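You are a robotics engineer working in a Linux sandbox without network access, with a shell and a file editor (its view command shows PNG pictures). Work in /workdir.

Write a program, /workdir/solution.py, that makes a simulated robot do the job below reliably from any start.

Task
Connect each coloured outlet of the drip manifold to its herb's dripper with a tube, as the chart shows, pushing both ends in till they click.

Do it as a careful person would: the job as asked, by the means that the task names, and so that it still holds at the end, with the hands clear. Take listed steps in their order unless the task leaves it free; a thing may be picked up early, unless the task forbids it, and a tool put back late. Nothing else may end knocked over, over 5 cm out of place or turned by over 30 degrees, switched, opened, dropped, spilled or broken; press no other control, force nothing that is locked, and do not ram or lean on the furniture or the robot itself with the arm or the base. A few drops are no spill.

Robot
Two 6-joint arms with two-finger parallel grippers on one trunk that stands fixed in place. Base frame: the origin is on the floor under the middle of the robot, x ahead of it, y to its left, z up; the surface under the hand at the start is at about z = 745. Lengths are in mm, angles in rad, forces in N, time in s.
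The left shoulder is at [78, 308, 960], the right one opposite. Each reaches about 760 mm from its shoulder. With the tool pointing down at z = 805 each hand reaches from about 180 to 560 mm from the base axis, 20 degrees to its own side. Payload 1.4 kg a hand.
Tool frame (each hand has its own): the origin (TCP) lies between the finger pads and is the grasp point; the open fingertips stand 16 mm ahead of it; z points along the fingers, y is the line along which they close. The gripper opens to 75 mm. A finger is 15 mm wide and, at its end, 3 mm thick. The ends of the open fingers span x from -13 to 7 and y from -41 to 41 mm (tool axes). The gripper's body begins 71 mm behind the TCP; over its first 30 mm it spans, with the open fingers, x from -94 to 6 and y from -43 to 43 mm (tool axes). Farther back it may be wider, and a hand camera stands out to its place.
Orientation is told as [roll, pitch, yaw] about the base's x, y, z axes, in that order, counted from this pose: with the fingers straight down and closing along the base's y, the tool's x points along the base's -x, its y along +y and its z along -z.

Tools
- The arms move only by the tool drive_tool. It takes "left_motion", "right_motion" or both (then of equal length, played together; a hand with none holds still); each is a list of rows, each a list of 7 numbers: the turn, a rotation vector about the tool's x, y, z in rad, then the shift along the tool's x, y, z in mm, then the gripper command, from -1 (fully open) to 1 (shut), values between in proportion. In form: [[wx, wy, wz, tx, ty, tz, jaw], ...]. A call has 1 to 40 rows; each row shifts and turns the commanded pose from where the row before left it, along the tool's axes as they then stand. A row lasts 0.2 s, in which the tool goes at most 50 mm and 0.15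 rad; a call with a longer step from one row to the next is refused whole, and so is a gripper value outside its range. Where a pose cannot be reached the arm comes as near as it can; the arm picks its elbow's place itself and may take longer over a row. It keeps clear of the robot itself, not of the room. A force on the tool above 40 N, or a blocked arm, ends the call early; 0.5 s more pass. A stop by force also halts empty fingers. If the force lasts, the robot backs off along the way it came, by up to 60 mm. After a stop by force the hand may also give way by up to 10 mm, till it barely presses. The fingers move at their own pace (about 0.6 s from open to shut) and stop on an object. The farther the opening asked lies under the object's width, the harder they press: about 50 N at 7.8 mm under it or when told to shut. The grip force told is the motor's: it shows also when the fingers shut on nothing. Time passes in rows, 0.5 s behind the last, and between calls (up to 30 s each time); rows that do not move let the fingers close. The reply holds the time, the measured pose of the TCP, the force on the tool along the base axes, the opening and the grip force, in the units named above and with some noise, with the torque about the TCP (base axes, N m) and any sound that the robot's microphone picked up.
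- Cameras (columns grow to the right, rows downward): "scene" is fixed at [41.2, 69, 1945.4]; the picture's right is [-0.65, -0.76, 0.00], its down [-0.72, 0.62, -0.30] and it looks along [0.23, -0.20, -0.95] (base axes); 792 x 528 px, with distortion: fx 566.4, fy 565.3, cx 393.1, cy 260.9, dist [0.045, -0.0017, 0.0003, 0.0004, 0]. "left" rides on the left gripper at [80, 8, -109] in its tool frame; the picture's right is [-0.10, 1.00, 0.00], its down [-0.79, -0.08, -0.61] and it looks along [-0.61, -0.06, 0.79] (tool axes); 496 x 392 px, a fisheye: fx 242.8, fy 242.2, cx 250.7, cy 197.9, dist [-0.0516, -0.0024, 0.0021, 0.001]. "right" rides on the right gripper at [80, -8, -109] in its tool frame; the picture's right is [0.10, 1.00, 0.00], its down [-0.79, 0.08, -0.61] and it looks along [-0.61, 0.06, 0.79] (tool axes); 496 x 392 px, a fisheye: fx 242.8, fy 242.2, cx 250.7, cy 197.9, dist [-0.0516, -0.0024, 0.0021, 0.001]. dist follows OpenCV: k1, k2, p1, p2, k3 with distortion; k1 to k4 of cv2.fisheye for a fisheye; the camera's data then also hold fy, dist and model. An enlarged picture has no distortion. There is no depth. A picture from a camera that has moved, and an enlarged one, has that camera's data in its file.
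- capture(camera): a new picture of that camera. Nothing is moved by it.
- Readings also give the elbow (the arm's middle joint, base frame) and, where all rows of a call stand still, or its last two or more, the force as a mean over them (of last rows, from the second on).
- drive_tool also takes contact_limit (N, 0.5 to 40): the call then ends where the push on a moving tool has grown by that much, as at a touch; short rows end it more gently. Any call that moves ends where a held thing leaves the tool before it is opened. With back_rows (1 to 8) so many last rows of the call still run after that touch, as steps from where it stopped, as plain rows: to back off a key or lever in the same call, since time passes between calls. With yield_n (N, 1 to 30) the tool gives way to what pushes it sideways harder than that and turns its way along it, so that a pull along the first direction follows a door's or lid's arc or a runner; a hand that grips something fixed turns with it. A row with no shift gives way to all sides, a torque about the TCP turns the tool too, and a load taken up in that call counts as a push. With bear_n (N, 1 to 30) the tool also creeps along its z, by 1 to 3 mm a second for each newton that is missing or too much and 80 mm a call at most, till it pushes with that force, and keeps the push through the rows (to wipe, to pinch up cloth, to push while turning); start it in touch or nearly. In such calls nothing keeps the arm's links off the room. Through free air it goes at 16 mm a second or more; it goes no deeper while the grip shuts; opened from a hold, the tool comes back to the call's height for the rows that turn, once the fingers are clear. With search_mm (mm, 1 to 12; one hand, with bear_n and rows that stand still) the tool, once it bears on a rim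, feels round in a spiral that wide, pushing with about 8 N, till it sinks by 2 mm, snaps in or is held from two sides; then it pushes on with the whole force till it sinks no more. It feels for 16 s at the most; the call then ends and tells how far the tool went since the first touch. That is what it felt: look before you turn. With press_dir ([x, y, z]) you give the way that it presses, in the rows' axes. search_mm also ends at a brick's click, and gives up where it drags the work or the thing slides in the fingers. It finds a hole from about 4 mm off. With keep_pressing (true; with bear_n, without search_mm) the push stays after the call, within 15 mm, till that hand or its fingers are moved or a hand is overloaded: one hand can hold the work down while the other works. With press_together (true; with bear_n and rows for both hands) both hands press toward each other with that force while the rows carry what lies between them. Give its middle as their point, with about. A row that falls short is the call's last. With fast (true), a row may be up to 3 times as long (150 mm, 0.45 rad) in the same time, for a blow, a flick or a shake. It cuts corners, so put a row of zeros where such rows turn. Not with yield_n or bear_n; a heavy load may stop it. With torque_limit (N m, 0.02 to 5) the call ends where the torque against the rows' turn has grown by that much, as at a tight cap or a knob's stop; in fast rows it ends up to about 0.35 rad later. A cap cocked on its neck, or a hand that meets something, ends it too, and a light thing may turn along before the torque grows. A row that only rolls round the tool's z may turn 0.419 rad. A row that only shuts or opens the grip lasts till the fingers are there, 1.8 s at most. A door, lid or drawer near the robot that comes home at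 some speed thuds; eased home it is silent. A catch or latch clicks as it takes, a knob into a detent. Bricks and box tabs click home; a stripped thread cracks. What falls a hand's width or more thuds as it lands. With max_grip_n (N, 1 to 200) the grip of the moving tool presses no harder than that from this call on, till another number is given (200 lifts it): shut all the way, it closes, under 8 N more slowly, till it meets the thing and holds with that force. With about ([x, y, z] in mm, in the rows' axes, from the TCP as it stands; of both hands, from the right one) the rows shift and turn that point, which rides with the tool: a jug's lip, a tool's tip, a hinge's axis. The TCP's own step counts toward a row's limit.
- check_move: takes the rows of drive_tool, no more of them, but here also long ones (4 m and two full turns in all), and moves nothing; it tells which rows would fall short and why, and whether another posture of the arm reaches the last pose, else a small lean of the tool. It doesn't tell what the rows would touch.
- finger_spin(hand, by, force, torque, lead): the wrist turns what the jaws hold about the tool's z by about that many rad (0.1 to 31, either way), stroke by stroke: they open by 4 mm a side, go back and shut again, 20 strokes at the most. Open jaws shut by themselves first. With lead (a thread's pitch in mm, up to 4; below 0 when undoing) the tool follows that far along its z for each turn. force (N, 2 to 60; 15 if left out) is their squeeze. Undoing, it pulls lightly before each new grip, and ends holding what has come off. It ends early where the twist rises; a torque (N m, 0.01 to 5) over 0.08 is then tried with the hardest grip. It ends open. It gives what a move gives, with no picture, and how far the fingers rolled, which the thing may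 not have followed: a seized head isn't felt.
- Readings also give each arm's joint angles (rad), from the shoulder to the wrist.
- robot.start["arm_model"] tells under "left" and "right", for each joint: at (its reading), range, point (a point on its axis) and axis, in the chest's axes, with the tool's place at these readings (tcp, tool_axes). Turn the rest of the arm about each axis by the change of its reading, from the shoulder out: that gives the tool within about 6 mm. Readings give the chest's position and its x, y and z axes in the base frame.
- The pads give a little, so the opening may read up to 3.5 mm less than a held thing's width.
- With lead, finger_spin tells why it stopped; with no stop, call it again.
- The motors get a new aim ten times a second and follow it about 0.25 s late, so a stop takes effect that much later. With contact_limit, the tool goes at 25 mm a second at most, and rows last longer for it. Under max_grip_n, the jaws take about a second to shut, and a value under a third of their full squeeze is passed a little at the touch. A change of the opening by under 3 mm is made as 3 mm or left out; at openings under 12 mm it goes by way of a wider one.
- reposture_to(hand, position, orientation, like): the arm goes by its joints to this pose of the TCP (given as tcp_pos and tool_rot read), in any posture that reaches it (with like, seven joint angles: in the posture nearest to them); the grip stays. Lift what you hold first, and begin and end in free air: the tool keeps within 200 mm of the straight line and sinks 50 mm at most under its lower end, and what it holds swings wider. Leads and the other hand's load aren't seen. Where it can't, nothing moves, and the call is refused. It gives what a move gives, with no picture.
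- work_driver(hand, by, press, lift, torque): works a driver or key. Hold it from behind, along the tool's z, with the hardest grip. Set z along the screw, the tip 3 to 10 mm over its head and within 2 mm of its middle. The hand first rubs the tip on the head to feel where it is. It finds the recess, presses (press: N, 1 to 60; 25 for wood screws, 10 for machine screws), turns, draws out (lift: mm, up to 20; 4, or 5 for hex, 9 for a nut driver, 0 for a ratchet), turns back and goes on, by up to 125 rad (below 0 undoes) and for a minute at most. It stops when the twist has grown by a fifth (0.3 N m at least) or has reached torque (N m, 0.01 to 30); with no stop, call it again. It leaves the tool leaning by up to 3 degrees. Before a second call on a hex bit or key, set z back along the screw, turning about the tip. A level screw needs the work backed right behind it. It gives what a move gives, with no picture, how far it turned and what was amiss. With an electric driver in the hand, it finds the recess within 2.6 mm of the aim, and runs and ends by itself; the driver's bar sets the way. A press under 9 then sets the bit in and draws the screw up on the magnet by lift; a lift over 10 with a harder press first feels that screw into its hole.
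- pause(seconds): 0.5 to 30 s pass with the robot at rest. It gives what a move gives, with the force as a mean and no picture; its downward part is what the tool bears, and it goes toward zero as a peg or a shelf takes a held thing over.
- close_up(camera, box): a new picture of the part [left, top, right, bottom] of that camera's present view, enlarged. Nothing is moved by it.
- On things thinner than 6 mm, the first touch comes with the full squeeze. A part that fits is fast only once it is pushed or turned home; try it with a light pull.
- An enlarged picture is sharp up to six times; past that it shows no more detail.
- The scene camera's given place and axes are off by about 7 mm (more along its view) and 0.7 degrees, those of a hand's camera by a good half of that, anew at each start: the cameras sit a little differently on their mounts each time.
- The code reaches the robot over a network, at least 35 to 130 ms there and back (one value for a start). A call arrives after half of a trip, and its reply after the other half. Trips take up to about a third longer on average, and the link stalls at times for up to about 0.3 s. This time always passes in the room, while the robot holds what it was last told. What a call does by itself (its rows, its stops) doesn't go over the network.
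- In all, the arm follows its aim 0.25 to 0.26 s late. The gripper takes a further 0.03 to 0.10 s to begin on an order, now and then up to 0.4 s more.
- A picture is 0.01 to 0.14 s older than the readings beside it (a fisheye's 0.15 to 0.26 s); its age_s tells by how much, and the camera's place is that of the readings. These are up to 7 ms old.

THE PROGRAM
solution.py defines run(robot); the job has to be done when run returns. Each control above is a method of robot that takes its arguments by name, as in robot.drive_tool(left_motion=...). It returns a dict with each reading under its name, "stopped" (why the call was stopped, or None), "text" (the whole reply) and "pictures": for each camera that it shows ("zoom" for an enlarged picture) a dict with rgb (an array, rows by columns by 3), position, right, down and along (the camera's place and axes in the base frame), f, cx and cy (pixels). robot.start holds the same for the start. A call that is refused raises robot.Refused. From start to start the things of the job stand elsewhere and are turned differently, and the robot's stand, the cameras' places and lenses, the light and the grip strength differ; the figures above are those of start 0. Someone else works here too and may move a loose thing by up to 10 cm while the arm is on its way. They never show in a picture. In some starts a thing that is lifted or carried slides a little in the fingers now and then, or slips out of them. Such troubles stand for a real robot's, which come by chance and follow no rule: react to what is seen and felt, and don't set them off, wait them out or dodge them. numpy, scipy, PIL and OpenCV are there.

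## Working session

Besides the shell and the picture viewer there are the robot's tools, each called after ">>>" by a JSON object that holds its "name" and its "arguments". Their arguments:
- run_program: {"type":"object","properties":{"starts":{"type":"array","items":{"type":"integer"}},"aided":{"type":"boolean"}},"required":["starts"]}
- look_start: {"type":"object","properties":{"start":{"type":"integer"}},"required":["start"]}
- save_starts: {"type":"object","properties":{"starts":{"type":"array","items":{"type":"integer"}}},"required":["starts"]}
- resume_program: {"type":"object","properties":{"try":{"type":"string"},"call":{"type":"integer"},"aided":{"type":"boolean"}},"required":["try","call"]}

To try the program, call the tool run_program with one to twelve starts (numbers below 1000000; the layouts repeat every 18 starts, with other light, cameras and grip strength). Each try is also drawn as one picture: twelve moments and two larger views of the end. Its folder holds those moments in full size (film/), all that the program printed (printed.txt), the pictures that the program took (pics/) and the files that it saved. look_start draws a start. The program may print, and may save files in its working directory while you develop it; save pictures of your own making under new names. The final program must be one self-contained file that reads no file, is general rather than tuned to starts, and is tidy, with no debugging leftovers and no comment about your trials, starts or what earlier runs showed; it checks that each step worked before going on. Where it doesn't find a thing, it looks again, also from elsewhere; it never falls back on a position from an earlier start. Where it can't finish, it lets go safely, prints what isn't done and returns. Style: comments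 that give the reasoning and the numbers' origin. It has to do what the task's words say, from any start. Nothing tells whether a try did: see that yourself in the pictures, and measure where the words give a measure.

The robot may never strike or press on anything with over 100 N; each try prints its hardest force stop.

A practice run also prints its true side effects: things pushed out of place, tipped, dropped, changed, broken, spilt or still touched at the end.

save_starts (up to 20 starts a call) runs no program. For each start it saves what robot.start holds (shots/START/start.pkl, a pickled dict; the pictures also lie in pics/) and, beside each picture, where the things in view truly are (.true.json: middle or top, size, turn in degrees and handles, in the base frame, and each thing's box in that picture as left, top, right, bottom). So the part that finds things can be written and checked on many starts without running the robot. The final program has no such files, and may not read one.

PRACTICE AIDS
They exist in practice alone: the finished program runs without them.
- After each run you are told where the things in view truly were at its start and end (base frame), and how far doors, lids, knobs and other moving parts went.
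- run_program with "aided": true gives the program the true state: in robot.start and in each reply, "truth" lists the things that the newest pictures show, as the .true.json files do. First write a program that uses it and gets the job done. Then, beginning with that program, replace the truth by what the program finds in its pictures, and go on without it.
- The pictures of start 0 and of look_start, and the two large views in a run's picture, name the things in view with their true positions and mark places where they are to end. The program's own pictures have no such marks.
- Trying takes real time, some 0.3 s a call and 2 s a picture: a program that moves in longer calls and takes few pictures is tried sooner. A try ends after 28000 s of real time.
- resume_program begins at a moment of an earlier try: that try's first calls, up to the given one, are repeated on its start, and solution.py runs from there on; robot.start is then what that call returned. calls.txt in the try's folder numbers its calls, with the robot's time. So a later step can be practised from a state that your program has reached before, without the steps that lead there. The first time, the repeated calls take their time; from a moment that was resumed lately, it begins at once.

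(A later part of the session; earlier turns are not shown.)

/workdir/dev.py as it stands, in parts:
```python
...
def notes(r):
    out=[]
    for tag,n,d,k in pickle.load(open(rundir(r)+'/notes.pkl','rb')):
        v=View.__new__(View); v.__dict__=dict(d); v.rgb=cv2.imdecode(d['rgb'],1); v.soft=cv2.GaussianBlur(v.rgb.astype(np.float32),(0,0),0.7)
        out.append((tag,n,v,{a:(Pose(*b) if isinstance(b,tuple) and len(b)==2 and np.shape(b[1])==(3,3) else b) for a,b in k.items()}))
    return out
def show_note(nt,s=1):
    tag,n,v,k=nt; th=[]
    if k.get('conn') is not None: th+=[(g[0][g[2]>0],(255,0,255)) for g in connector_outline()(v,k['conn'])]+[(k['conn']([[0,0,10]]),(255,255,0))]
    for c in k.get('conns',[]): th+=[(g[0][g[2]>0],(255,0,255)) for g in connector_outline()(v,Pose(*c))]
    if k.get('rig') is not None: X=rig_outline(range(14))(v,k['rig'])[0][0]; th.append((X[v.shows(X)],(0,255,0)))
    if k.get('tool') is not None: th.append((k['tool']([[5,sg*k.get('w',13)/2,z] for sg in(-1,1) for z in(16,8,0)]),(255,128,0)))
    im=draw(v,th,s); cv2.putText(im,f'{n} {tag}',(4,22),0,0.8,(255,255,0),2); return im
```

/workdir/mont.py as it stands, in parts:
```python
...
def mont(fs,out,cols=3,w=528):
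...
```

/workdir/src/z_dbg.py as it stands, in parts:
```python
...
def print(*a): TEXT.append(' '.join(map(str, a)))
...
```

```bash
cd /workdir; cat src/i_steps.py
```

```text
# ---------------------------------------------------------------- the steps of the job

CLEAR_HEIGHT = TABLE + 250      # over the arches of plugged tubes
HANGING = 250.                  # so far a tube that is held by one end hangs down from the hand


class Steps:
    """Travelling, looking, taking and plugging."""

    def __init__(self, robot):
        self.robot, self.arms = robot, [Arm(robot, hand) for hand in HANDS]
        self.room, self.working, self.taken_from, self.held = None, None, None, None

    @property
    def rig(self):
        return self.room.calibration.rig()

    # ------------------------------------------------------------ travelling

    def above(self, arm, pose, height):
        """The pose lifted to about this height. As far as the arm needs it, the fingers tip outward, and failing that
        the pose stays lower or comes nearer."""
        q, out = arm.joints_for(pose), unit((pose(WRIST) - arm.kin.base) * [1, 1, 0])
        least = 0.06 if q is None else np.clip(arm.kin.margin(q) - 0.01, 0.02, 0.06)
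        options = itertools.product(np.arange(0, 73, 6) * DEG, range(0, 181, 30), (0, 30, 60, 100, -30))
        for tip, lower, nearer in sorted(options, key=lambda o: o[0] / (65 * DEG) + o[1] / 30 + abs(o[2]) / 28):
            high = Pose([*(pose.t - nearer * out)[:2], max(height - lower, pose.t[2])], rot(cross(out, UP) * tip) @ pose.R)
            if arm.margin(high) > least and self.room.posture_cost(arm, arm.joints_for(high)) < 1.5:
                return high
        return pose

    def travel(self, arm, goal, height=CLEAR_HEIGHT):
        """Up, over and down to the goal. The other arm is parked first."""
        if self.working not in (None, arm):
            self.park(self.working)
        self.working = arm
        near = norm((goal.t - arm.pose.t)[:2]) < 60 and norm(rotvec(goal.R.T @ arm.pose.R)) < 0.8
        arm.move(*([] if near else [self.above(arm, arm.pose, height), self.above(arm, goal, height)]), goal)

    def park(self, arm):
        arm.move(self.above(arm, arm.pose, CLEAR_HEIGHT), Pose(*arm.kin.pose(PARKED)))
        self.working = None

    def viewpoint(self, arm, target, distance, yaw):
        """A pose near this yaw from which the camera sees the target beside the fingers, or None."""
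        best = (np.inf, None)
        for turn, lean in itertools.product(np.arange(-100, 101, 20) * DEG, np.arange(-20, 41, 10) * DEG):
            cost = (turn / (60 * DEG)) ** 2 + ((lean + 10 * DEG) / (35 * DEG)) ** 2
            if cost < best[0]:
                R = tool_axes(yaw + turn, lean)
                pose = Pose(target - R @ (arm.mount.t + distance * unit([-0.2, 0, 1])), R)
                best = min(best, (cost + self.room.cost(arm, pose, 50.), pose), key=lambda option: option[0])
        return best[1]

    # ------------------------------------------------------------ taking a connector

    def connectors_in(self, arm, view, wanted):
        """The connectors in this picture that are not plugged in; wanted tests a rough position beforehand."""
        plugs, fits = [placed(self.rig(SOCKETS[i]), -UP) for i in self.room.filled], []
        for spot in teal_spots(view):
            at_spot = lambda c: norm(view.project(middle_of(c)) - spot) < 7 * view.pixels_per_mm(c.t)
            if any(map(at_spot, plugs + distinct(view, fits))):
                continue
            connector, merit = connector_on_table(view, spot)
            if wanted(connector.t) and merit > 0.15:
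                zoom = arm.look_closely(middle_of(connector), 45)
                new = [(c, merit) for c, merit in fits_in(zoom, arm.hides()) if merit > 0.45 and zoom.shows(c([TIP, TAIL])).all()]
                fits += [(lowered(view, c) if is_clear(self.room, c) else c, merit) for c, merit in new]
                note('zoom', zoom, conns=distinct(zoom, new))  #dbg
        return distinct(view, fits, plugs)

    def see_resting(self, arm, connector):
        """A close look at a connector that should still be about where it was."""
        view = arm.look_closely(connector([TIP, TAIL]), 22)
        change = lambda c: norm(c.t - connector.t) / 100 + angle_between(c.z, connector.z) / 3
        found, merit = max(fits_in(view, arm.hides(), [connector]), key=lambda fit: fit[1] - change(fit[0]))
        note('rest', view, conn=found, tool=arm.pose, w=arm.width); print(f'  rest q {merit:.2f} tilt {tilt_of(found) / DEG:.0f} az {azimuth_of(found.z) / DEG:.0f}', self.rig.inverse()(found([0, 0, -10])), self.robot.near(found.t))  #dbg
        if merit < 0.3 or norm(found.t - connector.t) > 35:
            raise Trouble('the connector is not where it was seen')
        return found

    def see_held(self, arm, guesses, top=None):
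        """The connector in the hand, in tool axes, and the picture that shows it, with a socket's top if given."""
        points = (arm.pose @ guesses[0])([TIP, TAIL])
        view = arm.look_closely(points if top is None else np.vstack([points, top, top - UP * 14]), 9)
        # A socket's hole looks just like the tip, so the tip counts only while it is seen well beside that.
        with_tip = top is None or angle_between(points[0] - view.position, top - view.position) > 3.5 * DEG
        held, quality = refine_held(view, arm.pose, guesses, arm.hides(), with_tip)
        if quality < 0.6:
            guesses = guesses + search_held(view, arm.pose, arm.hides())
            held, quality = refine_held(view, arm.pose, guesses, arm.hides(), with_tip)
        c = arm.pose @ held; print(f'  held slant {slant_of(held) / DEG:.1f} lat {held.z[1] / DEG:.1f} face', held.t, f'over {overhang_of(held):.1f} q {quality:.2f} tilt {tilt_of(c) / DEG:.1f} w {arm.width}', self.robot.near(c.t))  #dbg
        if top is None or quality < 0.3: note('held', view, conn=c, tool=arm.pose, w=arm.width)  #dbg
        if arm.width < 9 or (quality < 0.25 and top is None):
            raise Trouble('the connector is not in the hand')
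        self.held = held if quality > 0.3 else guesses[0]      # at a socket, another tube may cover it
        return self.held, view

    def reach_for(self, arm, connector, grasp):
        """Brings the open fingers down around a connector. The hand may nudge the tube on the way, so it looks again."""
        for lift in (14, 6, 6):
            pose = grasp_pose(connector, *grasp)
            arm.settle(raised(pose, lift), 1.5)
            arm.move(raised(pose, -1), speed=8, free=False)
            connector = self.see_resting(arm, connector)
            miss = grasp_pose(connector, *grasp)(PINCH) - arm.pose(PINCH)
            print(f'  miss {miss @ connector.z:.1f}', miss @ pose.R, arm.force)  #dbg
            if abs(miss @ connector.z) < 2.5 and norm(miss) < 4.5:
                break
        if norm(miss) > 7:
            raise Trouble('the hand does not get down to the connector')
        return connector

    def take(self, arm, connector, choose=best_grasp):
        """Picks up a connector that was seen a moment ago."""
        grasp, avoided = None, list(self.room.blocked)
        for height in (60., 22.):
            self.room.blocked = list(avoided)
            grasp = choose(self.room, arm, connector)[1] or grasp
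            if grasp is None:
                raise Trouble('the connector cannot be reached')
            print('  grasp', np.array(grasp[:3]) / DEG, grasp[3])  #dbg
            pose = grasp_pose(connector, *grasp)
            self.room.blocked.append(pose)      # should anything fail from here on, another grasp is tried next
            arm.jaw = jaw_for(grasp[3])
            self.travel(arm, self.above(arm, pose, connector.t[2] + height))
            connector = self.see_resting(arm, connector)
        connector = self.reach_for(arm, connector, grasp)
        self.taken_from = connector, grasp[0]
        seen = arm.pose.inverse() @ connector
        self.held = held_as(slant_of(seen), overhang_of(seen))
        arm.grip(JAW_SHUT, max_grip_n=200)
        if arm.width > HELD_WIDTH + 2:
            arm.grip(jaw_for(grasp[3]))
            raise Trouble('the fingers hold more than the connector')
        arm.move(self.above(arm, arm.pose, arm.pose.t[2] + 35), speed=15)
        self.see_held(arm, [self.held] + [held_as(slant_of(seen) + d * DEG, overhang_of(seen)) for d in (10, -10)])
        self.room.blocked = avoided

    def lower_toward(self, arm, goal, azimuth, reach):
        """Carries a loose tube to the goal so that it trails from there toward the azimuth.

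        The hanging end is set down up to reach mm away, a bit too far, and drawn in: that leaves the tube straight.
        """
        R = goal.R @ rot(EY * max(0., lean_of(goal.R) - 20 * DEG))
        slant = slant_of(self.held)      # at a small slant the palm turns the tube aside
        leaving = -held_as(np.copysign(max(abs(slant), 55 * DEG), slant)).z
        for out in np.arange(reach, 180, -20):
            spot = far = Pose([*(goal.t + out * heading(azimuth))[:2], TABLE], R)
            for _ in range(3):
                hanging_out = np.interp(abs(slant) / DEG, [30, 75], [100, 150]) * unit(far.R @ leaving * [1, 1, 0])
                far = self.above(arm, Pose(spot.t - hanging_out, R), TABLE + HANGING + 20)
            if self.rig.inverse()(spot.t)[0] > -70 and norm((far.t + hanging_out - spot.t)[:2]) < 10:
                break
        way = self.rig.inverse()(np.linspace(arm.pose.t, far.t, 12))
        height = TABLE + HANGING + (230 if chord_distance(way, self.room.joined).min() < 110 else 90)
        say(f'  lower out {out:.0f} height {height - TABLE:.0f} far', self.rig.inverse()(far.t))  #dbg
        arm.move(self.above(arm, arm.pose, height), self.above(arm, far, height), speed=30)
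        arm.move(far, speed=15)
        self.robot.pause(seconds=1.)      # the tube stops swinging
        halfway = Pose(goal.t + 0.4 * (far.t - goal.t) * [1, 1, 0], R)
        arm.move(self.above(arm, halfway, goal.t[2] + 65), raised(goal, 15), goal, speed=20)

    def put_down(self, arm, others):
        """Lays the loose tube that the hand holds on a free part of the table."""
        pose, azimuth = best_bed(self.room, arm, self.arms, self.held, others)
        if pose is None:
            raise Trouble('there is no place to put the tube')
        self.lower_toward(arm, pose, azimuth, 340)
        self.let_go(arm)

    def let_go(self, arm):
        arm.grip(jaw_for(26))
        arm.move(self.above(arm, arm.pose, arm.pose.t[2] + 60), speed=15)

    # ------------------------------------------------------------ plugging

    def see_both(self, arm, socket, top, guesses):
        """The held connector and the socket's top from one picture, so that the camera's errors cancel."""
        held, view = self.see_held(arm, guesses, top)
        guess, best = Pose(self.rig.t + top - self.rig(SOCKETS[socket]), self.rig.R), (0.35, top)
        for doubt in (1.5, 4.):
            reaches = np.array([1.7 * doubt, doubt, 1.2, 0.8, 0.5]) * view.pixels_per_mm(top)
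            rig, quality, _ = fit_edges([view], rig_outline([socket], arm.hides()), guess, top,
                                        spread([doubt, doubt, doubt / 2], 0.2), reaches)
            best = max(best, (quality, rig(SOCKETS[socket])), key=lambda fit: fit[0])
            if quality > 0.65:
                break
        quality, top = best; note('both', view, conn=arm.pose @ held, rig=Pose(self.rig.t + top - self.rig(SOCKETS[socket]), self.rig.R), tool=arm.pose, w=arm.width); print(f'     socket q {quality:.2f}', top - self.rig(SOCKETS[socket]), 'tip', tool_axes(azimuth_of(-arm.pose.R[:, 0])).T @ ((arm.pose @ held)(TIP) - top) * [-1, 1, -1])  #dbg
        return held, best[1]

    def pivot(self, arm, socket, top, yaw, lean, slant, held, depth):
        """Turns the connector between the pads to this slant.

        With a light grip, the spigot's tip is held against the socket's side, depth mm under its top, while the hand
        swings over it. Also tells whether the tip met the socket.
        """
        way = np.sign(slant_of(held) - slant)
        ahead, R, lever = way * heading(yaw), tool_axes(yaw, lean), overhang_of(held) + SPIGOT_LENGTH
        rest = top + ahead * (SOCKET_SIZES[socket][0] + 1.5) - UP * depth
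        at_tilt = lambda tilt: Pose(rest + lever * (np.sin(tilt) * ahead + np.cos(tilt) * UP) - R @ PINCH, R)
        first, last = way * (slant_of(held) - lean), max(way * (slant - lean) - 6 * DEG, -18 * DEG)      # it springs back
        start = Pose(rest + 4 * ahead - R @ held(TIP), R)
        arm.settle(raised(start, 12), 2., speed=15)
        arm.move(start, speed=8)
        arm.grip(JAW_SHUT, max_grip_n=3)
        push = 3.
        for share in (0.5, 1., 1., 1.):
            pose = at_tilt(first + share * (last - first))
            arm.move(pose, speed=6, force=-push * ahead, at=PINCH)
            short = (arm.pose(PINCH) - pose(PINCH)) @ ahead
            print(f'  pivot push {push:.1f} short {short:.1f} dz {(arm.pose(PINCH) - pose(PINCH))[2]:.1f} give {arm.give(ahead, PINCH):.1f}', arm.force, self.robot.grip)  #dbg
            met = short > -0.6 * push * arm.give(ahead, PINCH)      # else the push was spent on free air
            if not met or (share == 1 and short < 2):
                break
            push = float(np.clip(push + short / arm.give(ahead, PINCH), 0, 9))
        reached = lean + way * np.arcsin(np.clip((arm.pose(PINCH) - rest) @ ahead / lever, -1, 1))
        arm.grip(JAW_SHUT, max_grip_n=200)
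        arm.move(Pose(arm.pose.t + 3 * ahead, R), Pose(arm.pose.t + 3 * ahead + 14 * UP, R), speed=10, free=False)
        guesses = [held_as(reached + way * d * DEG, overhang_of(held)) for d in (6, 0, 20)]
        return *self.see_both(arm, socket, top, guesses + [held] if met else [held] + guesses), met

    def straighten(self, arm, socket, top, yaw, slant, held):
        """Pivots till the connector is held near enough to the planned slant."""
        depth = 5.5
        for _ in range(4):
            excess = slant_of(held) - slant
            worse = push_cost(self.room, arm, socket, yaw, slant_of(held)) - push_cost(self.room, arm, socket, yaw, slant)
            lean = best_lean(self.room, arm, socket, yaw, slant_of(held), slant)[1] if excess > 0 else slant + 3 * DEG
            if lean is None or (excess < 15 * DEG and worse < 1) or (abs(excess) < 5 * DEG and worse < np.inf):
                break
            held, top, met = self.pivot(arm, socket, top, yaw, lean, slant, held, depth)
            depth = 5.5 if met else depth + 2.
        if push_cost(self.room, arm, socket, yaw, slant_of(held)) == np.inf:
            raise Trouble('the connector cannot be set upright here')
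        return held, top

    def sight_tip(self, arm, socket, top, held):
        """Like see_both, and also the line of sight. Along that a picture tells little, so the distances stay."""
        seen, seen_top = self.see_both(arm, socket, top, [held])
        ray = unit(top - self.room.calibration.camera(arm, arm.q).t)
        own_ray = arm.pose.R.T @ ray
        self.held = Pose(seen.t - own_ray * ((seen(TAIL / 3) - held(TAIL / 3)) @ own_ray), seen.R)
        return self.held, seen_top - ray * ((seen_top - top) @ ray), ray

    def enter(self, arm, socket, top, yaw, held):
        """Sets the spigot into the hole with a light push; where it meets the rim instead, it aims anew."""
        arm.move(plug_pose(top, yaw, held, 7.), speed=15)
        held, top = self.see_both(arm, socket, top, [held])
        for _ in range(5):
            arm.settle(plug_pose(top, yaw, held, 3.), 1.2, speed=10)
            arm.move(plug_pose(top, yaw, held, -3.), speed=4, force=-UP * 6., at=held(TIP))
            for stirred in (False, True):
                held, top, ray = self.sight_tip(arm, socket, top, held)
                tip = (arm.pose @ held)(TIP)
                miss, aside = tip - (top - ENTRY_DEPTH * UP), unit(cross(UP, ray))
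                print(f'  entry side {miss @ aside:.1f} up {miss @ cross(ray, aside):.1f} along {miss @ ray:.1f} theta {angle_between(ray, -UP) / DEG:.0f}', self.robot.near(tip))  #dbg
                # A tip on the rim short of the hole looks like one in it, but stirring would have moved it.
                if abs(miss @ aside) < 0.8 and abs(miss @ cross(ray, aside)) < 1.3 and (stirred or miss @ ray > -3):
                    return held, top + ray * (miss @ ray)
                touching = top + ray * (tip - top)[2] / ray[2]      # the top, given that the tip rests on it
                if stirred or norm(touching - tip) > 8:
                    break
                # Friction holds the tip on the hole's edge unless the push leans toward the hole.
                leans = azimuth_of(touching - tip) + np.array([0, 60, 120, 180, 240, 300, 0]) * DEG
                arm.stir(plug_pose(touching, yaw, held, -2.), [2.5 * heading(a) - 4 * UP for a in leans] + [-7 * UP], held(TIP))
            on_top = norm(touching - tip) < 8 and norm(touching - top) < 8
            top = touching if on_top else top
            arm.move(raised(arm.pose, 5 if on_top else 15), speed=10, free=False)
        raise Trouble('the spigot does not find the hole')

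    def press(self, arm, yaw, held, clicks):
        """Pushes straight down, harder step by step, till one more click has been heard."""
        for force in (15., 22., 29., MOST_PUSH):
            if arm.clicks == clicks:
                arm.move(plug_pose((arm.pose @ held)(TIP), yaw, held, 0.), speed=10, force=-UP * force, at=held(TIP))
                print('  press', force, arm.force, self.robot.near(arm.pose.t))  #dbg
        return arm.clicks > clicks

    def plug(self, arm, socket, yaw, slant):
        """From a little above the socket to the click, and then the hand lets go and backs off."""
        view = arm.look()
        rig = arm.sight_rig(view) or self.rig
        note('rig', view, rig=rig)  #dbg
        held, top = self.see_both(arm, socket, rig(SOCKETS[socket]), [self.held])
        for _ in range(3):
            held, top = self.straighten(arm, socket, top, yaw, slant, held)
            if not 10 < overhang_of(held) < 24:      # the fingertips would meet the socket, or hold only the taper
                raise Trouble('the connector has slid in the fingers')
            clicks = arm.clicks
            held, top = self.enter(arm, socket, top, yaw, held)
            entered = arm.pose
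            clicked = self.press(arm, yaw, held, clicks)
            eased = Pose([*entered.t[:2], max(arm.pose.t[2], plug_pose(top, yaw, held).t[2])], entered.R)
            arm.move(eased, speed=12, force=-UP * 1., at=held(TIP))
            if clicked:
                self.see_both(arm, socket, top, [held]); say(f'  plugged {socket} n={self.robot.n}')  #dbg
                self.room.filled.add(socket)
                return self.let_go(arm)
            arm.move(raised(arm.pose, 16), speed=8, free=False)
            held, top = self.see_both(arm, socket, top, [held])
        raise Trouble('the connector does not click')

    def over_socket(self, arm, socket, yaws):
        """The yaw and slant to plug at, and the pose in which the hand waits beside the socket's top."""
        _, yaw, slant = best_plugging(self.room, arm, socket, slant_of(self.held), yaws)
        if yaw is None:
            raise Trouble('the socket cannot be reached')
        R = tool_axes(yaw, best_lean(self.room, arm, socket, yaw, slant_of(self.held), slant)[1])
        return yaw, slant, Pose(self.rig(SOCKETS[socket]) + 18 * heading(yaw) + 14 * UP - R @ self.held(TIP), R)

    def lay(self, arm, socket, azimuth):
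        """Carries a loose tube to the socket and lets its hanging end down toward the azimuth."""
        yaw, slant, goal = self.over_socket(arm, socket, starting_yaws(azimuth))
        say(f'  lay az {azimuth / DEG:.0f} yaw {yaw / DEG:.0f} slant {slant / DEG:.0f}')  #dbg
        self.lower_toward(arm, goal, azimuth, 300)
        self.robot.film()  #dbg
        return yaw, slant

    def swing(self, arm, first, goal):
        """Carries the free end of a tube that is plugged in at first to the goal, over the arches.

        The higher the hand goes, the nearer it has to stay to the plug, or the tube would pull on that.
        """
        anchor = self.rig(SOCKETS[first] + UP * BODY_LENGTH)

        def aloft(pose, within, height):
            out = (pose.t - anchor) * [1, 1, 0]
            nearer = Pose(pose.t - unit(out) * max(0., norm(out) - within), pose.R)
            return self.above(arm, nearer if arm.margin(nearer) > 0.02 else pose, anchor[2] + height)

        way = self.rig.inverse()(np.linspace(arm.pose.t, goal.t, 12))
        within, height = (115, 170) if chord_distance(way, self.room.joined).min() < 30 else (150, 120)
        arm.move(aloft(arm.pose, within, height), aloft(goal, within, height), aloft(goal, 185, 85), goal, speed=25)

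    def bring(self, arm, first, socket):
        """Carries the free end of a plugged tube over to its other socket.

        An arch may have sagged over that socket, so the hand comes in from the far side and sweeps it back.
        """
        yaw, slant, goal = self.over_socket(arm, socket, finishing_yaws(self.room, first, socket))
        spare = max(255 - tube_needed(self.room, first, socket, yaw), 0)

        def cost(pose):
            clear = chord_distance(self.rig.inverse()(pose.t), self.room.joined)[0]
            return self.room.cost(arm, pose, HELD_WIDTH) + max(110 - clear, 0) / 25 + norm(pose.t - goal.t) / 150

        sides = [Pose(goal.t + min(45, spare) * heading(a) + 10 * UP, goal.R) for a in np.arange(0, 360, 45) * DEG]
        side = min([goal] + sides, key=cost)
        say(f'  bring yaw {wrap(yaw) / DEG:.0f} slant {slant / DEG:.0f} need {tube_needed(self.room, first, socket, yaw):.0f}', side.t - goal.t)  #dbg
        self.swing(arm, first, side)
        arm.move(goal, speed=15)
        self.robot.film()  #dbg
        return yaw, slant

    def put_back(self, arm, first):
        """Lays the free end of a plugged tube down where it was taken, tilted as it was, so that it stays there."""
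        connector, roll = self.taken_from
        slants = [slant_of(self.held) + more * DEG for more in range(0, 90, 10)]
        poses = [raised(grasp_pose(connector, roll, 0., slant, HELD_WIDTH), 5 + 0.2 * (slant - slants[0]) / DEG) for slant in slants]
        self.swing(arm, first, next((pose for pose in poses if self.room.cost(arm, pose, 26.) < 4), raised(poses[-1], 20)))

    def unplug(self, arm, socket, toward):
        """Pulls the connector out of this socket, from which its tube leads toward an azimuth. Returns how it is held."""
        self.room.filled.discard(socket)
        _, yaw, slant = best_plugging(self.room, arm, socket, PUSH_SLANT, starting_yaws(toward))
        self.room.filled.add(socket)
        if yaw is None:
            raise Trouble('the socket cannot be reached')
        held, connector = held_as(slant), placed(self.rig(SOCKETS[socket]), -UP)
        arm.jaw = jaw_for(40)
        for height in (45, 15, 0):
            pose = plug_pose(connector.t, yaw, held)
            self.travel(arm, raised(pose, height))
            connector = self.see_resting(arm, connector)
        arm.settle(plug_pose(connector.t, yaw, held), 1.5, speed=8)
        arm.grip(JAW_SHUT, max_grip_n=200)
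        self.taken_from, self.held = None, held
        self.room.filled.discard(socket)
        pose = arm.pose
        for force in (10., 18., 26., 34.):
            arm.move(raised(pose, 4), speed=10, force=UP * force, at=held(TIP))
            if arm.pose.t[2] > pose.t[2] + 0.3 * force + 8:
                break
        arm.move(raised(pose, 35), speed=15, free=False)
        return self.see_held(arm, [held])[0]
```

```bash
cd /workdir; cat src/k_job.py src/z_dbg.py exp_job.py dev.py t13.py t31.py lg.sh sn2.py
```

```text
# ---------------------------------------------------------------- the job

class Job(Steps):
    """Finds the rig, reads the chart and connects one tube after the other."""

    def __init__(self, robot):
        super().__init__(robot)
        self.loose, self.plans, self.laid, self.failed = [], {}, {}, []

    # ------------------------------------------------------------ getting to know the table

    def survey(self):
        """Finds the rig from above, then lets each hand see it in several postures to calibrate its arm."""
        for arm in self.arms:
            arm.drive(arm.path_through([PARKED], 45))
        scene = View(self.robot.capture(camera='scene')['pictures']['scene'])
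        rig, clarity = search_rig(scene)
        print('rig', rig.t, clarity); self.robot.box = scene.box_around(rig([50, 0, 80]), 400)  #dbg
        self.room = Room(Calibration(rig))
        for arm in self.arms:
            arm.calibration = self.room.calibration
        for arm, side in zip(self.arms, (1, -1)):
            for y, x, z, yaw, lean in ((110, 60, 205, 0, 5), (170, 20, 130, -100, 10), (-60, 70, 175, 50, 30),
                                       (150, 0, 120, 0, -25), (100, 20, 140, 80, 20)):
                poses = (Pose(self.rig([x, side * (y + out), z]), tool_axes(side * yaw * DEG, lean * DEG))
                         for out in np.arange(0, 400, 25))
                pose = next((pose for pose in poses if self.room.cost(arm, pose, 75.) < 0.5), None)
                if pose:
                    self.travel(arm, pose, TABLE + 200)
                    view = arm.look()
                    r = arm.sight_rig(view)
                    note('survey', view, rig=r)  #dbg
            poses = (Pose(self.rig([50, side * (130 + out), 230]), tool_axes(0., 30 * DEG)) for out in np.arange(0, 400, 25))  #dbg
            self.travel(arm, next(pose for pose in poses if self.room.cost(arm, pose, 75.) < 0.5)); view = arm.look(); r = arm.sight_rig(view) or self.rig; note('read', view, rig=r)  #dbg
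            note('chart', arm.look_closely(r([370, 0, 150]), 300), rig=r)  #dbg
            for y in (148, 0, -148): note('labels', arm.look_closely(r([[76, y - 74, 54], [76, y + 74, 54]]), 45), rig=r)  #dbg
            self.look_for_loose([(-10, side * 335, 0)])

    def look_at(self, target, yaw, distance=260., arm=None):
        """A picture of this place, with the calibration refreshed by it, and the arm that took it."""
        likeliest = self.arms[int(target[1] < 0)] if arm is None else arm
        for arm in sorted(self.arms, key=lambda other: other is not likeliest):
            pose = self.viewpoint(arm, target, distance, yaw)
            if pose:
                arm.jaw = JAW_OPEN
                self.travel(arm, pose)
                view = arm.look()
                r = arm.sight_rig(view)
                note('zone', view, rig=r)  #dbg
                return arm, view
        raise Trouble('there is no pose to look from')

    def look_for_loose(self, places):
        """Adds the loose tubes' connectors that are seen from these places (x, y in the rig's frame, yaw in degrees)."""
        within_reach = lambda point: any(norm((point - arm.kin.base)[:2]) < 520 for arm in self.arms)
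        for x, y, yaw in places:
            target = self.rig([x, y, 0])
            own = self.arms[int(y < 0)] if abs(y) > 300 else None
            arm, view = self.look_at(target, yaw * DEG, arm=own)
            for connector in self.connectors_in(arm, view, lambda p: within_reach(p) and norm(p - target) < 230):
                if all(norm(middle_of(connector) - middle_of(other)) > 13 for other in self.loose):
                    self.loose.append(connector)
        print('loose', [(*self.rig.inverse()(c.t).round().astype(int).tolist(), round(azimuth_of(-c.z) / DEG)) for c in self.loose])  #dbg

    # ------------------------------------------------------------ the first end

    def plan(self, pairs):
        """How each arm would lay each tube, given those before it."""
        room = Room(self.room.calibration)
        room.filled, room.joined = set(self.room.filled), list(self.room.joined)
        for pair in pairs:
            self.plans[pair] = best_laying(room, self.arms, pair, self.failed, self.loose)
            room.filled |= set(pair)
            room.joined.append(pair)

    def choose_tube(self, pairs):
        """The arm and the loose connector for the first of these pairs, so that the later ones get theirs too.

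        Also tells whether that connector has to be moved to a better place first.
        """
        direct = np.array([[best_grasp(self.room, arm, c)[0] for c in self.loose] for arm in self.arms])
        taking = np.minimum(direct, 8.)
        laying = np.array([[self.plans[pair][arm][0] for pair in pairs] for arm in self.arms])
        apart = np.array([[norm(self.rig(SOCKETS[pair[0]]) - c.t) for c in self.loose] for pair in pairs])
        costs = np.minimum(laying[:, :, None] + taking[:, None, :] + apart / 300, 50.)
        chosen = dict(zip(*linear_sum_assignment(costs.min(0) - 50. * (np.arange(len(pairs)) == 0)[:, None])))
        if 0 not in chosen or costs[:, 0, chosen[0]].min() >= 50:
            raise Trouble('no loose tube is within reach')
        which = costs[:, 0, chosen[0]].argmin()
        return self.arms[which], self.loose.pop(chosen[0]), direct[which, chosen[0]] == np.inf

    def move_tube(self, connector):
        """Takes a connector that lies badly in any way, and puts its tube down in a better place."""
        arm = min(self.arms, key=lambda arm: any_grasp(self.room, arm, connector)[0])
        say('MOVE', arm.hand, self.robot.n)  #dbg
        self.take(arm, connector, any_grasp)
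        self.put_down(arm, self.loose)

    def start_tube(self, pairs):
        """Plugs a loose tube in at one socket of the first pair."""
        for _ in range(3):
            arm, connector, lies_badly = self.choose_tube(pairs)
            if not lies_badly:
                break
            self.move_tube(connector)
            self.loose = []
            self.look_for_loose(BESIDE)
        _, first, azimuth = self.plans[pairs[0]][arm]
        say('TUBE', pairs[0], arm.hand, first, round(azimuth / DEG), self.robot.n, self.robot.t)  #dbg
        self.take(arm, connector)
        self.lay_and_plug(arm, first, azimuth)

    def lay_and_plug(self, arm, first, azimuth):
        self.laid[first] = azimuth
        self.plug_somehow(arm, first, lambda: self.lay(arm, first, azimuth))

    def plug_somehow(self, arm, socket, approach):
        """Approaches and plugs. While the connector still sits well in the hand, a failure is met with another yaw."""
        for tries_left in (2, 1, 0):
            yaw, slant = approach()
            try:
                return self.plug(arm, socket, yaw, slant)
            except Trouble as trouble:
                say('  AGAIN', trouble, self.robot.n); self.robot.film()  #dbg
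                if not tries_left or arm.jaw != JAW_SHUT or socket in self.room.filled:
                    raise
            self.room.blocked.append(plug_pose(self.rig(SOCKETS[socket]), yaw, held_as(slant)))
            arm.grip(JAW_SHUT, max_grip_n=200)
            arm.move(self.above(arm, arm.pose, arm.pose.t[2] + 40), speed=10, free=False)
            if not 11 < overhang_of(self.see_held(arm, [self.held])[0]) < 23:
                raise Trouble('the connector has slid in the fingers')

    # ------------------------------------------------------------ the second end

    def find_free_end(self, first, arm):
        """The other connector of the tube that is plugged in at first. The tube leads from its tail to the socket."""
        anchor = self.rig(SOCKETS[first])

        def is_new(c):
            """Within the tube's length of the plug, and none of the loose tubes' connectors."""
            return norm(c([0, 0, -60]) - anchor) < 240 and np.abs(self.rig.inverse()(c.t)[1]) < 250 + 200 * (c.z[2] < -0.2) \
                and not lay_there_before(c)

        def lay_there_before(c):
            return any(norm(middle_of(c) - middle_of(other)) < 14 and c.z @ other.z > 0.8 for other in self.loose)

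        def unlike(c):
            out = (middle_of(c) - anchor) * [1, 1, 0]
            askew = norm(cross(unit(out), c.z * [1, 1, 0])) + 2 * max(0., -unit(out) @ c.z)
            return max(0., norm(out) - 270) / 25 + max(0., 170 - norm(out)) / 120 + 1.5 * askew + 0.3 * (c.z[2] > -0.2) \
                + 2 * lay_there_before(c)

        seen = []
        for turn, reach in ((0, 1), (0, 0.5), (60, 0.9), (-60, 0.9), (120, 0.9), (-120, 0.9), (180, 0.9)):
            azimuth = self.laid[first] + turn * DEG
            target = anchor + reach * SPAN[first >= COUNT] * heading(azimuth)
            try:
                arm, view = self.look_at(np.array([*target[:2], TABLE]), azimuth + np.pi, arm=arm)
            except Trouble:
                continue
            seen += self.connectors_in(arm, view, lambda point: norm((point - anchor)[:2]) < 350)
            print('  candidates', [(round(float(unlike(c)), 1), *self.rig.inverse()(c.t).round().astype(int).tolist()) for c in seen])  #dbg
            if min(map(unlike, seen), default=1) < 1:
                return min(seen, key=unlike)
        return min(filter(is_new, seen), key=unlike, default=None)

    def finish_tube(self, first, second, lay_anew):
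        """Takes the free end of the tube that is plugged in at first, and plugs it in at second."""
        finishing = {arm: best_finishing(self.room, arm, first, second)[0] for arm in self.arms}
        cost = lambda arm, c: best_grasp(self.room, arm, c)[0] + finishing[arm]
        expected = landing(self.room, first, self.laid[first])
        connector = self.find_free_end(first, min(self.arms, key=lambda arm: cost(arm, expected)))
        if connector:
            arm = min(self.arms, key=lambda arm: cost(arm, connector))
            d = connector.t - self.rig(SOCKETS[first]); say(' E2', arm.hand, self.robot.n, 'landed', round(norm(d[:2])), round(azimuth_of(d) / DEG), round(tilt_of(connector) / DEG), round(azimuth_of(connector.z) / DEG), 'cost', cost(arm, connector))  #dbg
        if connector is None or lay_anew or cost(arm, connector) == np.inf:
            toward = azimuth_of(connector.t - self.rig(SOCKETS[first])) if connector else self.laid[first]
            return self.lay_again(first, second, toward)
        self.take(arm, connector)
        self.plug_somehow(arm, second, lambda: self.bring(arm, first, second))
        self.robot.film()  #dbg

    def lay_again(self, first, second, toward):
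        """Where the free end cannot be had, the tube is pulled out again and laid another way."""
        self.failed.append((first, self.laid[first]))
        room = Room(self.room.calibration)
        room.filled, room.joined = self.room.filled - {first}, self.room.joined
        plans = best_laying(room, self.arms, (first, second), self.failed)
        arm = min(self.arms, key=lambda arm: plans[arm][0] + best_plugging(room, arm, first, PUSH_SLANT, starting_yaws(toward))[0])
        if plans[arm][0] == np.inf:
            raise Trouble('the tube cannot be laid in another way')
        say('RELAY', arm.hand, plans[arm], self.robot.n)  #dbg
        self.unplug(arm, first, toward)
        self.lay_and_plug(arm, *plans[arm][1:])

    # ------------------------------------------------------------ all of it

    def recover(self, pair):
        """After a step that failed: whatever the hand still holds is put down, and the hand goes up.

        A loose tube is let go on the table only: dropped, it might end on the floor.
        """
        arm, plugged = self.working, self.room.filled & set(pair)
        for _ in range(4 if arm else 0):
            try:
                if arm.jaw == JAW_SHUT and arm.width > 3 and len(plugged) < 2:
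                    arm.grip(JAW_SHUT, max_grip_n=200)
                    arm.move(self.above(arm, arm.pose, arm.pose.t[2] + 30), speed=10, free=False)
                    if not plugged:
                        return self.put_down(arm, self.loose)
                    if self.taken_from:
                        self.put_back(arm, *plugged)
                return self.let_go(arm)
            except Trouble as trouble:
                say('  recover:', trouble)  #dbg
                self.taken_from = None

    def connect(self, pairs):
        """Connects the first of these pairs; tells whether that worked."""
        pair, setbacks = pairs[0], 0
        for _ in range(12):
            plugged = self.room.filled & set(pair)
            try:
                if len(plugged) == 2:
                    self.room.joined.append(pair)
                    return True
                if plugged:
                    self.finish_tube(*plugged, *(set(pair) - plugged), lay_anew=setbacks >= 3)
                else:
                    if setbacks or not self.loose:
                        self.loose = []
                        self.look_for_loose(BESIDE)
                        if setbacks > 1 or len(self.loose) < len(pairs):
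                            self.look_for_loose(ELSEWHERE)
                        self.plan(pairs[:1])
                    self.start_tube(pairs)
                setbacks = 0
            except Trouble as trouble:
                say('TROUBLE', trouble, self.robot.n); self.robot.film(); self.robot.trouble()  #dbg
                setbacks += 1
                self.recover(pair)
        return False

    def connect_all(self, pairs):
        pairs = sorted(pairs, key=lambda pair: abs(SOCKETS[pair[1], 1]) + 0.1 * abs(SOCKETS[pair[0], 1]))
        self.plan(pairs)
        while pairs:
            if not self.connect(pairs): return  #dbg
            pairs.pop(0)


BESIDE = [(-10, 335, 0), (-10, -335, 0)]
ELSEWHERE = [(20, -110, 0), (20, 110, 0), (150, 400, 0), (150, -400, 0)]

import pickle, time as _time
np.set_printoptions(precision=1, suppress=True, linewidth=200)
LOG = []; NOTES = []; TEXT = []
import builtins
def print(*a): TEXT.append(' '.join(map(str, a)))
def say(*a):
    print(*a)
    if any(k in str(a[0]) for k in ('TROUBLE','AGAIN','RELAY','MOVE','recover','END','POP','READ')): builtins.print(*a)
class Enough(Exception): pass
class Spy:
    def __init__(s, robot, pics=False):
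        s._r = robot; s.start = robot.start; s.Refused = robot.Refused; s._pics = pics; s.truth = []; s.n = 0; s.t = 0; s.box = None; s.grip = None; s.troubles = 0
        LOG.append(('start', {}, dict(robot.start)))
    def __getattr__(s, name):
        def f(**k):
            r = getattr(s._r, name)(**k); s.n += 1; s.t = r.get('time', s.t)
            if 'truth' in r: s.truth = r['truth']
            if 'left_gripper_force' in r: s.grip = (r['left_gripper_force'], r['right_gripper_force'])
            LOG.append((name, k, {a: b for a, b in r.items() if s._pics or a != 'pictures'}))
            odd = [f'{a}={b}' for a, b in r.items() if (a == 'stopped' and b) or not (a.startswith(('left_', 'right_', 'chest')) or a in ('stopped', 'text', 'pictures', 'time', 'truth') or 'allow a turn' in a)]
            odd = [o for o in odd if not o.startswith(('taken', 'stopped in row', 'stops so far')) and 'times; it has' not in o]
            if odd and name != 'check_move': print('     #', s.n, str(odd)[:260])
            return r
        return f
    def film(s):
        if s.box: note('scene', View(s.close_up(camera='scene', box=s.box)['pictures']['zoom']))
    def trouble(s):
        s.troubles += 1
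        if s.troubles > MAX_TROUBLES: raise Enough()
    def near(s, p):
        c = [t for t in s.truth if 'conn' in t['name']]
        if not c: return None
        t = min(c, key=lambda t: norm(np.array(t['centre']) - p)); return t['centre'], t.get('yaw'), t.get('tilt')
def note(tag, view, **k):
    d = dict(view.__dict__); d.pop('soft'); d['rgb'] = cv2.imencode('.png', view.rgb)[1]
    NOTES.append((tag, len(LOG) - 1, d, {a: ((b.t, b.R) if isinstance(b, Pose) else [(c.t, c.R) for c in b] if a == 'conns' else b) for a, b in k.items()}))
def save_log():
    open('dbg.txt', 'w').write('\n'.join(TEXT))
    pickle.dump(LOG, open('log.pkl', 'wb')); pickle.dump(NOTES, open('notes.pkl', 'wb'))
MAX_TROUBLES=6
M=[1,0,4,2,3,6,5]
def run(robot):
    robot=Spy(robot); J=None
    try:
        J=Job(robot); J.survey()
        J.connect_all([(o,7+d) for o,d in enumerate(M)])
        J.park(J.working); robot.film()
    except Enough: pass
    finally: say('END', J.room and len(J.room.filled), 'cpu', round(_time.process_time())); save_log()
import sys,glob,json,pickle,time,os
for _f in sorted(glob.glob('/workdir/src/[a-y]_*.py')): exec(compile(open(_f).read(),_f,'exec'))
np.set_printoptions(precision=2, suppress=True, linewidth=170)
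from mont import mont
def start(s): return pickle.load(open(f'/workdir/shots/{s}/start.pkl','rb'))
def rundir(r):
    if r=='last': return sorted(glob.glob('/workdir/runs/*'))[-1]
    r=str(r); a,_,b=r.partition(':'); return sorted(glob.glob(f'/workdir/runs/{int(a):03d}_start{b or chr(42)}'))[0]
def loadpic(f):
    c=json.load(open(f[:-4]+'.json'))
    for k in ('position','right','down','along','dist'):
        if k in c: c[k]=np.array(c[k],float)
    c['rgb']=np.array(Image.open(f).convert('RGB')); return c
def pic(r,n,cam=''): return loadpic(glob.glob(f'{rundir(r)}/pics/{n:03d}_{cam}*.png')[0])
def truth(s):
    C={}
    for f in glob.glob(f'/workdir/shots/{s}/pics/*.true.json'):
        for t in json.load(open(f))['things']:
            if t['name']=='tube connector': C[tuple(t['centre'])]=t['yaw']
    return C
def log(r): return pickle.load(open(rundir(r)+'/log.pkl','rb'))
def rpy2R(r): return Rotation.from_euler('xyz', r).as_matrix() @ np.diag([-1.,1,-1])
def draw(v, things, s=2):
    im = cv2.resize(v.rgb, None, fx=s, fy=s, interpolation=cv2.INTER_CUBIC)
    for X, col in things:
        for u in v.project(X).reshape(-1,2):
            if np.all(np.abs(u)<3000): cv2.circle(im, (int(round((u[0] + .5) * s * 4 - 2)), int(round((u[1] + .5) * s * 4 - 2))), 4, col, -1, cv2.LINE_AA, 2)
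    return im
def notes(r):
    out=[]
    for tag,n,d,k in pickle.load(open(rundir(r)+'/notes.pkl','rb')):
        v=View.__new__(View); v.__dict__=dict(d); v.rgb=cv2.imdecode(d['rgb'],1); v.soft=cv2.GaussianBlur(v.rgb.astype(np.float32),(0,0),0.7)
        out.append((tag,n,v,{a:(Pose(*b) if isinstance(b,tuple) and len(b)==2 and np.shape(b[1])==(3,3) else b) for a,b in k.items()}))
    return out
def show_note(nt,s=1):
    tag,n,v,k=nt; th=[]
    if k.get('conn') is not None: th+=[(g[0][g[2]>0],(255,0,255)) for g in connector_outline()(v,k['conn'])]+[(k['conn']([[0,0,10]]),(255,255,0))]
    for c in k.get('conns',[]): th+=[(g[0][g[2]>0],(255,0,255)) for g in connector_outline()(v,Pose(*c))]
    if k.get('rig') is not None: X=rig_outline(range(14))(v,k['rig'])[0][0]; th.append((X[v.shows(X)],(0,255,0)))
    if k.get('tool') is not None: th.append((k['tool']([[5,sg*k.get('w',13)/2,z] for sg in(-1,1) for z in(16,8,0)]),(255,128,0)))
    im=draw(v,th,s); cv2.putText(im,f'{n} {tag}',(4,22),0,0.8,(255,255,0),2); return im
exec(open('/workdir/dev.py').read())
from multiprocessing import Pool
class R: pass
RIG=[(284,-194),(284,-154),(338,-2),(328,-200),(328,-196),(268,-190),(379,48),(280,-248),(328,2),(282,-128),(326,0),(242,-104),(330,4),(329,98),(230,-172),(334,-10),(282,-142),(274,-154)]
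M=[1,0,4,2,3,6,5]
def one(s):
    r=R(); r.start=start(s); arms=[Arm(r,h) for h in HANDS]; cal=Calibration(Pose([*RIG[s],745])); room=Room(cal); t=time.time()
    for a in arms: a.calibration=cal
    out=f'{s} {RIG[s]}'
    for o in (4,3,2,0,6,1,5):
        pair=(o,7+M[o]); b=best_laying(room,arms,pair)
        a=min(b,key=lambda a:b[a][0]); c,f,z=b[a]; other=max(v[0] for v in b.values())
        if f is None: out+=f'\n   {o}: none'
        else:
            c1,y1,_=best_plugging(room,a,f,GRASP_SLANT,starting_yaws(z)); sec=sum(pair)-f; e=landing(room,f,z)
            a2=min(arms,key=lambda a:best_grasp(room,a,e)[0]+best_finishing(room,a,f,sec)[0]); c2,y2,_=best_finishing(room,a2,f,sec)
            out+=f'\n   {o}: {c:.1f} ({other:.1f}) {a.hand[0]} {"O" if f<7 else "D"} az {z/DEG:.0f} yaw {wrap(y1)/DEG:.0f} [{c1:.1f}] -> {a2.hand[0]} g{best_grasp(room,a2,e)[0]:.1f} yaw {wrap(y2)/DEG:.0f} [{c2:.1f}] need {tube_needed(room,f,sec,y2):.0f}'
        room.filled|=set(pair); room.joined.append(pair)
    return out+f'  t={time.time()-t:.0f}'
with Pool(2) as P:
    for o in P.map(one,list(map(int,sys.argv[1:]))): print(o)
import re,glob,numpy as np,sys
def parse(l):
    m=re.search(r'held slant (\S+) lat \S+ face \[\s*(\S+)\s+(\S+)\s+(\S+)\s*\] over (\S+) q (\S+)',l)
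    s,x,y,z,o,q=map(float,m.groups()); a=np.radians(s)
    return s,(z-8)*np.sin(a)-(x+1)*np.cos(a),o
for f in sorted(sum([glob.glob(f'runs/{r}_*/dbg.txt') for r in sys.argv[1:]],[])):
    out=''; prev=''; ent=0
    for l in open(f):
        if l.startswith('  grasp'): g=re.sub(r'\s+',' ',l[7:].strip()).replace('.','')
        if l.startswith('  held'):
            if prev.startswith('  miss'): out+='\n%-22s (%3.0f,%4.1f,%4.1f)'%(g,*parse(l))
            if prev.startswith('  pivot'): out+=' -P%s-> (%3.0f,%4.1f,%4.1f)'%(prev.split()[2],*parse(l))
        if l.startswith('  entry'): out+=' e'
        if l.startswith('  press'): out+='p'
        if l.startswith('  plugged'): out+=' OK'+l.split()[1]
        if 'AGAIN' in l or 'TROUBLE' in l: out+=' !'+l.split()[-3]
        if not l.startswith('     '): prev=l
    print(f,out)
# sh lg.sh run_start from to : compact log
cut -c1-${4:-170} runs/$1/dbg.txt | grep -v "^ *# [0-9]* \[.stops so far" | sed -n "$2,$3p" | grep -v "socket q 0.[6-9]\|socket q 1" | sed 's/\.0,/,/g; s/\.0\]/]/g; s/np.float64//g; s/; the commanded pose is.*//; s/  */ /g; s/left hand out of reach, approached as far as the arm can/OOR/; s/right hand out of reach, approached as far as the arm can/OOR/'
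# python sn2.py COLS WIDTH run:start/sel,sel ...
exec(open('/workdir/dev.py').read())
ims=[]
for a in sys.argv[3:]:
    r,_,sel=a.partition('/'); sel=[s for s in sel.split(',') if s]
    def want(nt):
        for s in sel:
            if s.isdigit():
                if nt[1]==int(s): return True
            elif s[0].isdigit() and '-' in s:
                a,b=map(int,s.split('-'))
                if a<=nt[1]<=b: return True
            elif s==nt[0]: return True
        return not sel
    ims+=[show_note(n) for n in notes(r) if want(n)]
mont(ims,'/workdir/v/a.png',int(sys.argv[1]),int(sys.argv[2]))
```

```bash
cd /workdir; ls runs | tail -12; ls runs/030_start2; python t31.py 032 | cut -c1-170 | head -80
```

```text
028_start2
028_start6
029_start2
030_start0
030_start2
031_start0
032_start11
032_start13
032_start14
032_start18
032_start6
032_start7
calls.txt
dbg.txt
film
film.png
log.pkl
notes.pkl
pics
printed.txt
solution.py
runs/032_start11/dbg.txt 
[ 0 -14 84] 340        ( 84, 2.8,16.4) -P4.2-> ( 23, 0.7,16.9) e e eppp !fell -P4.1-> (  2, 0.9,15.3) !of -P3.2-> ( 43, 6.3,16.1) e eppp !measured !measured
[ 0 14 84] 340         ( 85, 0.8,15.1) -P4.8-> ( 45, 7.9,15.4) e e e e e !the -P5.5-> ( 25, 5.9,16.3) -P3.9-> ( 25, 7.2,15.6) -P3.3-> ( 27, 7.9,17.1) -P3.8-> ( 25, 8.1,17
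[ 0 -14 68] 340        ( 76, 2.1,18.1) !measured !the
[ 0 0 68] 340          ( 62,-0.5,14.6) -P3.5-> ( 37, 4.4,15.7) e e e epp OK4 !of !be
[ 0 0 68] 340          ( 63, 9.7,14.4) !of
[ 0 0 68] 340          ( 71, 7.0,17.9) -P3.9-> ( 39, 4.6,19.3) e epp OK4 !of
runs/032_start13/dbg.txt 
[ 0 28 92] 340         ( 92,-0.9,20.6) -P2.8-> ( 13,-0.7,23.5) e epp OK4
[ 0 0 68] 340          ( 68,-1.5,15.5) -P3.4-> ( 29,-1.7,14.6) epp OK10
[ 0 0 84] 340          ( 84, 2.1,13.9) -P4.1-> ( 35, 4.4,14.4) -P2.0-> ( 39, 4.7,14.9) -P3.0-> ( 41, 5.7,14.6) -P1.3-> ( 44, 5.5,14.6) e e e epp OK3 !was e ep OK3
[ 0 0 68] 340          ( 73,-0.6,14.8) -P4.2-> ( 40, 8.1,15.5) -P2.9-> ( 42, 9.8,16.1) -P2.7-> ( 42, 9.7,15.9) -P2.7-> ( 42, 8.8,15.4) !upright -P2.9-> ( 42, 6.7,14.5) -P
[ 0 0 76] 340          ( 76, 3.5,15.6) -P2.5-> ( 21, 0.9,18.1) ep OK11
[ 0 0 68] 340          ( 69, 0.5,15.5) -P5.3-> ( 40,-0.5,14.6) -P4.5-> ( 27, 2.0,16.0) -P3.9-> ( 29, 4.5,17.3) -P3.8-> ( 24, 2.9,16.3) !upright -P2.6-> ( 42, 1.7,15.9) -P
[ 0 0 76] 340          ( 76, 3.2,15.2) -P3.7-> (  6,-1.7,15.7) epp OK8 !was
[ 0 0 68] 340          ( 67,-1.3,15.5) -P3.0-> ( 69,-0.9,15.3) -P4.3-> ( 14, 0.0,13.6) e e e epp OK0 !was
[ 0 0 76] 340          ( 76, 3.6,16.5) -P3.2-> (  2,-1.5,18.1) epp OK6
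[ 0 0 68] 340          ( 71,-4.3,16.6) -P2.6-> ( 19, 0.0,15.4) epp OK12
[ 0 0 76] 340          ( 76, 3.0,14.9) -P3.4-> ( 26, 4.3,17.1) epp OK7
[-15 0 68] 340         ( 70,-0.0,15.8) -P4.8-> ( 31, 5.4,16.4) e epp OK1
[ 0 0 92] 230          ( 92,-0.1,16.2) -P3.0-> ( 18,-2.8,15.7) -P5.3-> ( 17,-3.2,15.4) -P4.5-> ( 15,-4.7,14.1) -P4.7-> ( 17,-3.8,14.8) e e e e e !the !measured !measured 
runs/032_start14/dbg.txt  !was !fell
[ 0 0 76] 340          ( 80, 3.6,15.3) -P3.0-> ( 29,-1.5,19.4) !of -P3.0-> ( 14,-6.5,17.5) !of !measured !measured !was
[ 0 0 76] 340          ( 76, 6.0,13.3) -P4.3-> ( 14,-0.8,15.4) -P2.6-> ( 18,-0.9,15.5) ep !fell !fell
[ 0 -14 76] 340        ( 74, 6.2,17.9) !of !fell
runs/032_start18/dbg.txt 
[ 0 0 84] 340          ( 85, 3.0,15.6) -P4.1-> ( 21, 0.9,16.4) -P3.0-> ( 24, 1.9,17.6) -P2.1-> ( 44, 5.0,17.4) e e e epp OK4 !the
[15 14 76] 340         ( 82,-0.9,20.1) -P3.9-> ( 22, 0.1,20.4) epp OK10
[-15 14 84] 230        ( 82, 3.7,19.4) -P2.5-> (  9,-2.0,21.0) epp OK9
[15 0 52] 230          ( 51, 2.2,19.8) -P2.9-> (  6,-3.1,18.6) epp OK3
[ 0 0 76] 340          ( 71, 1.6,17.8) -P3.2-> (  8,-1.9,20.1) epp OK11
[15 0 76] 340          ( 77,-1.5,14.5) -P6.9-> ( 30, 0.3,14.3) e e e e e e e e !the -P3.4-> ( 23, 0.2,12.7) e e e e e e e e e e !the !the !was !the !was
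[ 0 -14 92] 340        ( 93, 0.3,19.4) -P3.4-> (  9,-2.6,15.4) e epp OK11
[ 0 0 76] 340          ( 80,-1.7,17.4) -P8.5-> ( 40, 2.6,16.5) !measured !the epppp e e e epppp e e e eppp OK11
[30 14 68] 340         ( 72,-3.0,15.6) -P2.4-> ( 50, 3.9,14.4) -P3.0-> ( 71,-0.4,13.6) -P4.2-> ( 65, 2.4,12.0) -P2.3-> ( 48, 0.8,11.6) !upright -P3.0-> ( 78, 0.7, 9.9) !f
runs/032_start6/dbg.txt 
[ 0 0 76] 340          ( 76, 2.9,15.6) -P3.6-> ( 20, 2.5,16.8) epp OK10
[-30 0 68] 340         ( 72,-1.0,15.2) -P4.6-> ( 21,-2.6,13.3) e epp OK4
[-15 28 84] 340        ( 84, 6.4,22.4) -P2.2-> ( 33, 2.5,27.0) !the !the
[ 0 0 68] 340          ( 66, 2.6,15.6) !measured !the !be !be !measured !was !be
runs/032_start7/dbg.txt 
[ 0 0 76] 340          ( 76, 2.6,17.0) -P3.1-> ( 13,-1.8,16.6) eppp OK4
[ 0 14 60] 340         ( 64, 1.6,17.4) -P4.7-> ( 17,-0.8,16.1) epp OK10
[ 0 0 68] 340          ( 66, 2.0,17.1) -P3.2-> (  8,-1.2,17.2) epppp e e e e e epppp e epppp !not e epp OK9 !the !the
[30 14 68] 340         ( 69, 5.7,19.7) -P4.4-> ( 36, 4.4,22.1) epp OK3
[-15 14 68] 340        ( 68, 7.0,19.2) -P1.8-> ( 20, 2.9,24.1) !the !the
[-15 0 92] 230         ( 91, 6.3,16.6) -P6.5-> ( 62, 3.5,13.3) !measured !the !was !the
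[30 14 76] 340         ( 90,-3.4,18.8) -P2.8-> ( 61, 3.3,12.1) -P2.5-> ( 18,-2.9,14.9) -P2.6-> (  7,-1.9,13.5) -P1.6-> ( 24,-4.3,15.1) epp OK11 e eppp !measured e e e e e
```

```bash
cd /workdir; cat > t33.py <<'E'
exec(open('/workdir/dev.py').read())
N=[n for n in notes('30:2') if n[0]=='scene']
print([n[1] for n in N])
mont([show_note(n) for n in N[1::3]+N[-1:]][:9],'/workdir/v/a.png',3,640)
E
python t33.py
```

```text
[51, 97, 122, 138, 180, 206, 222, 265, 300, 316, 357, 383, 399, 438, 472, 488, 514, 522, 570, 591, 597, 613, 631, 671, 710, 712]
```

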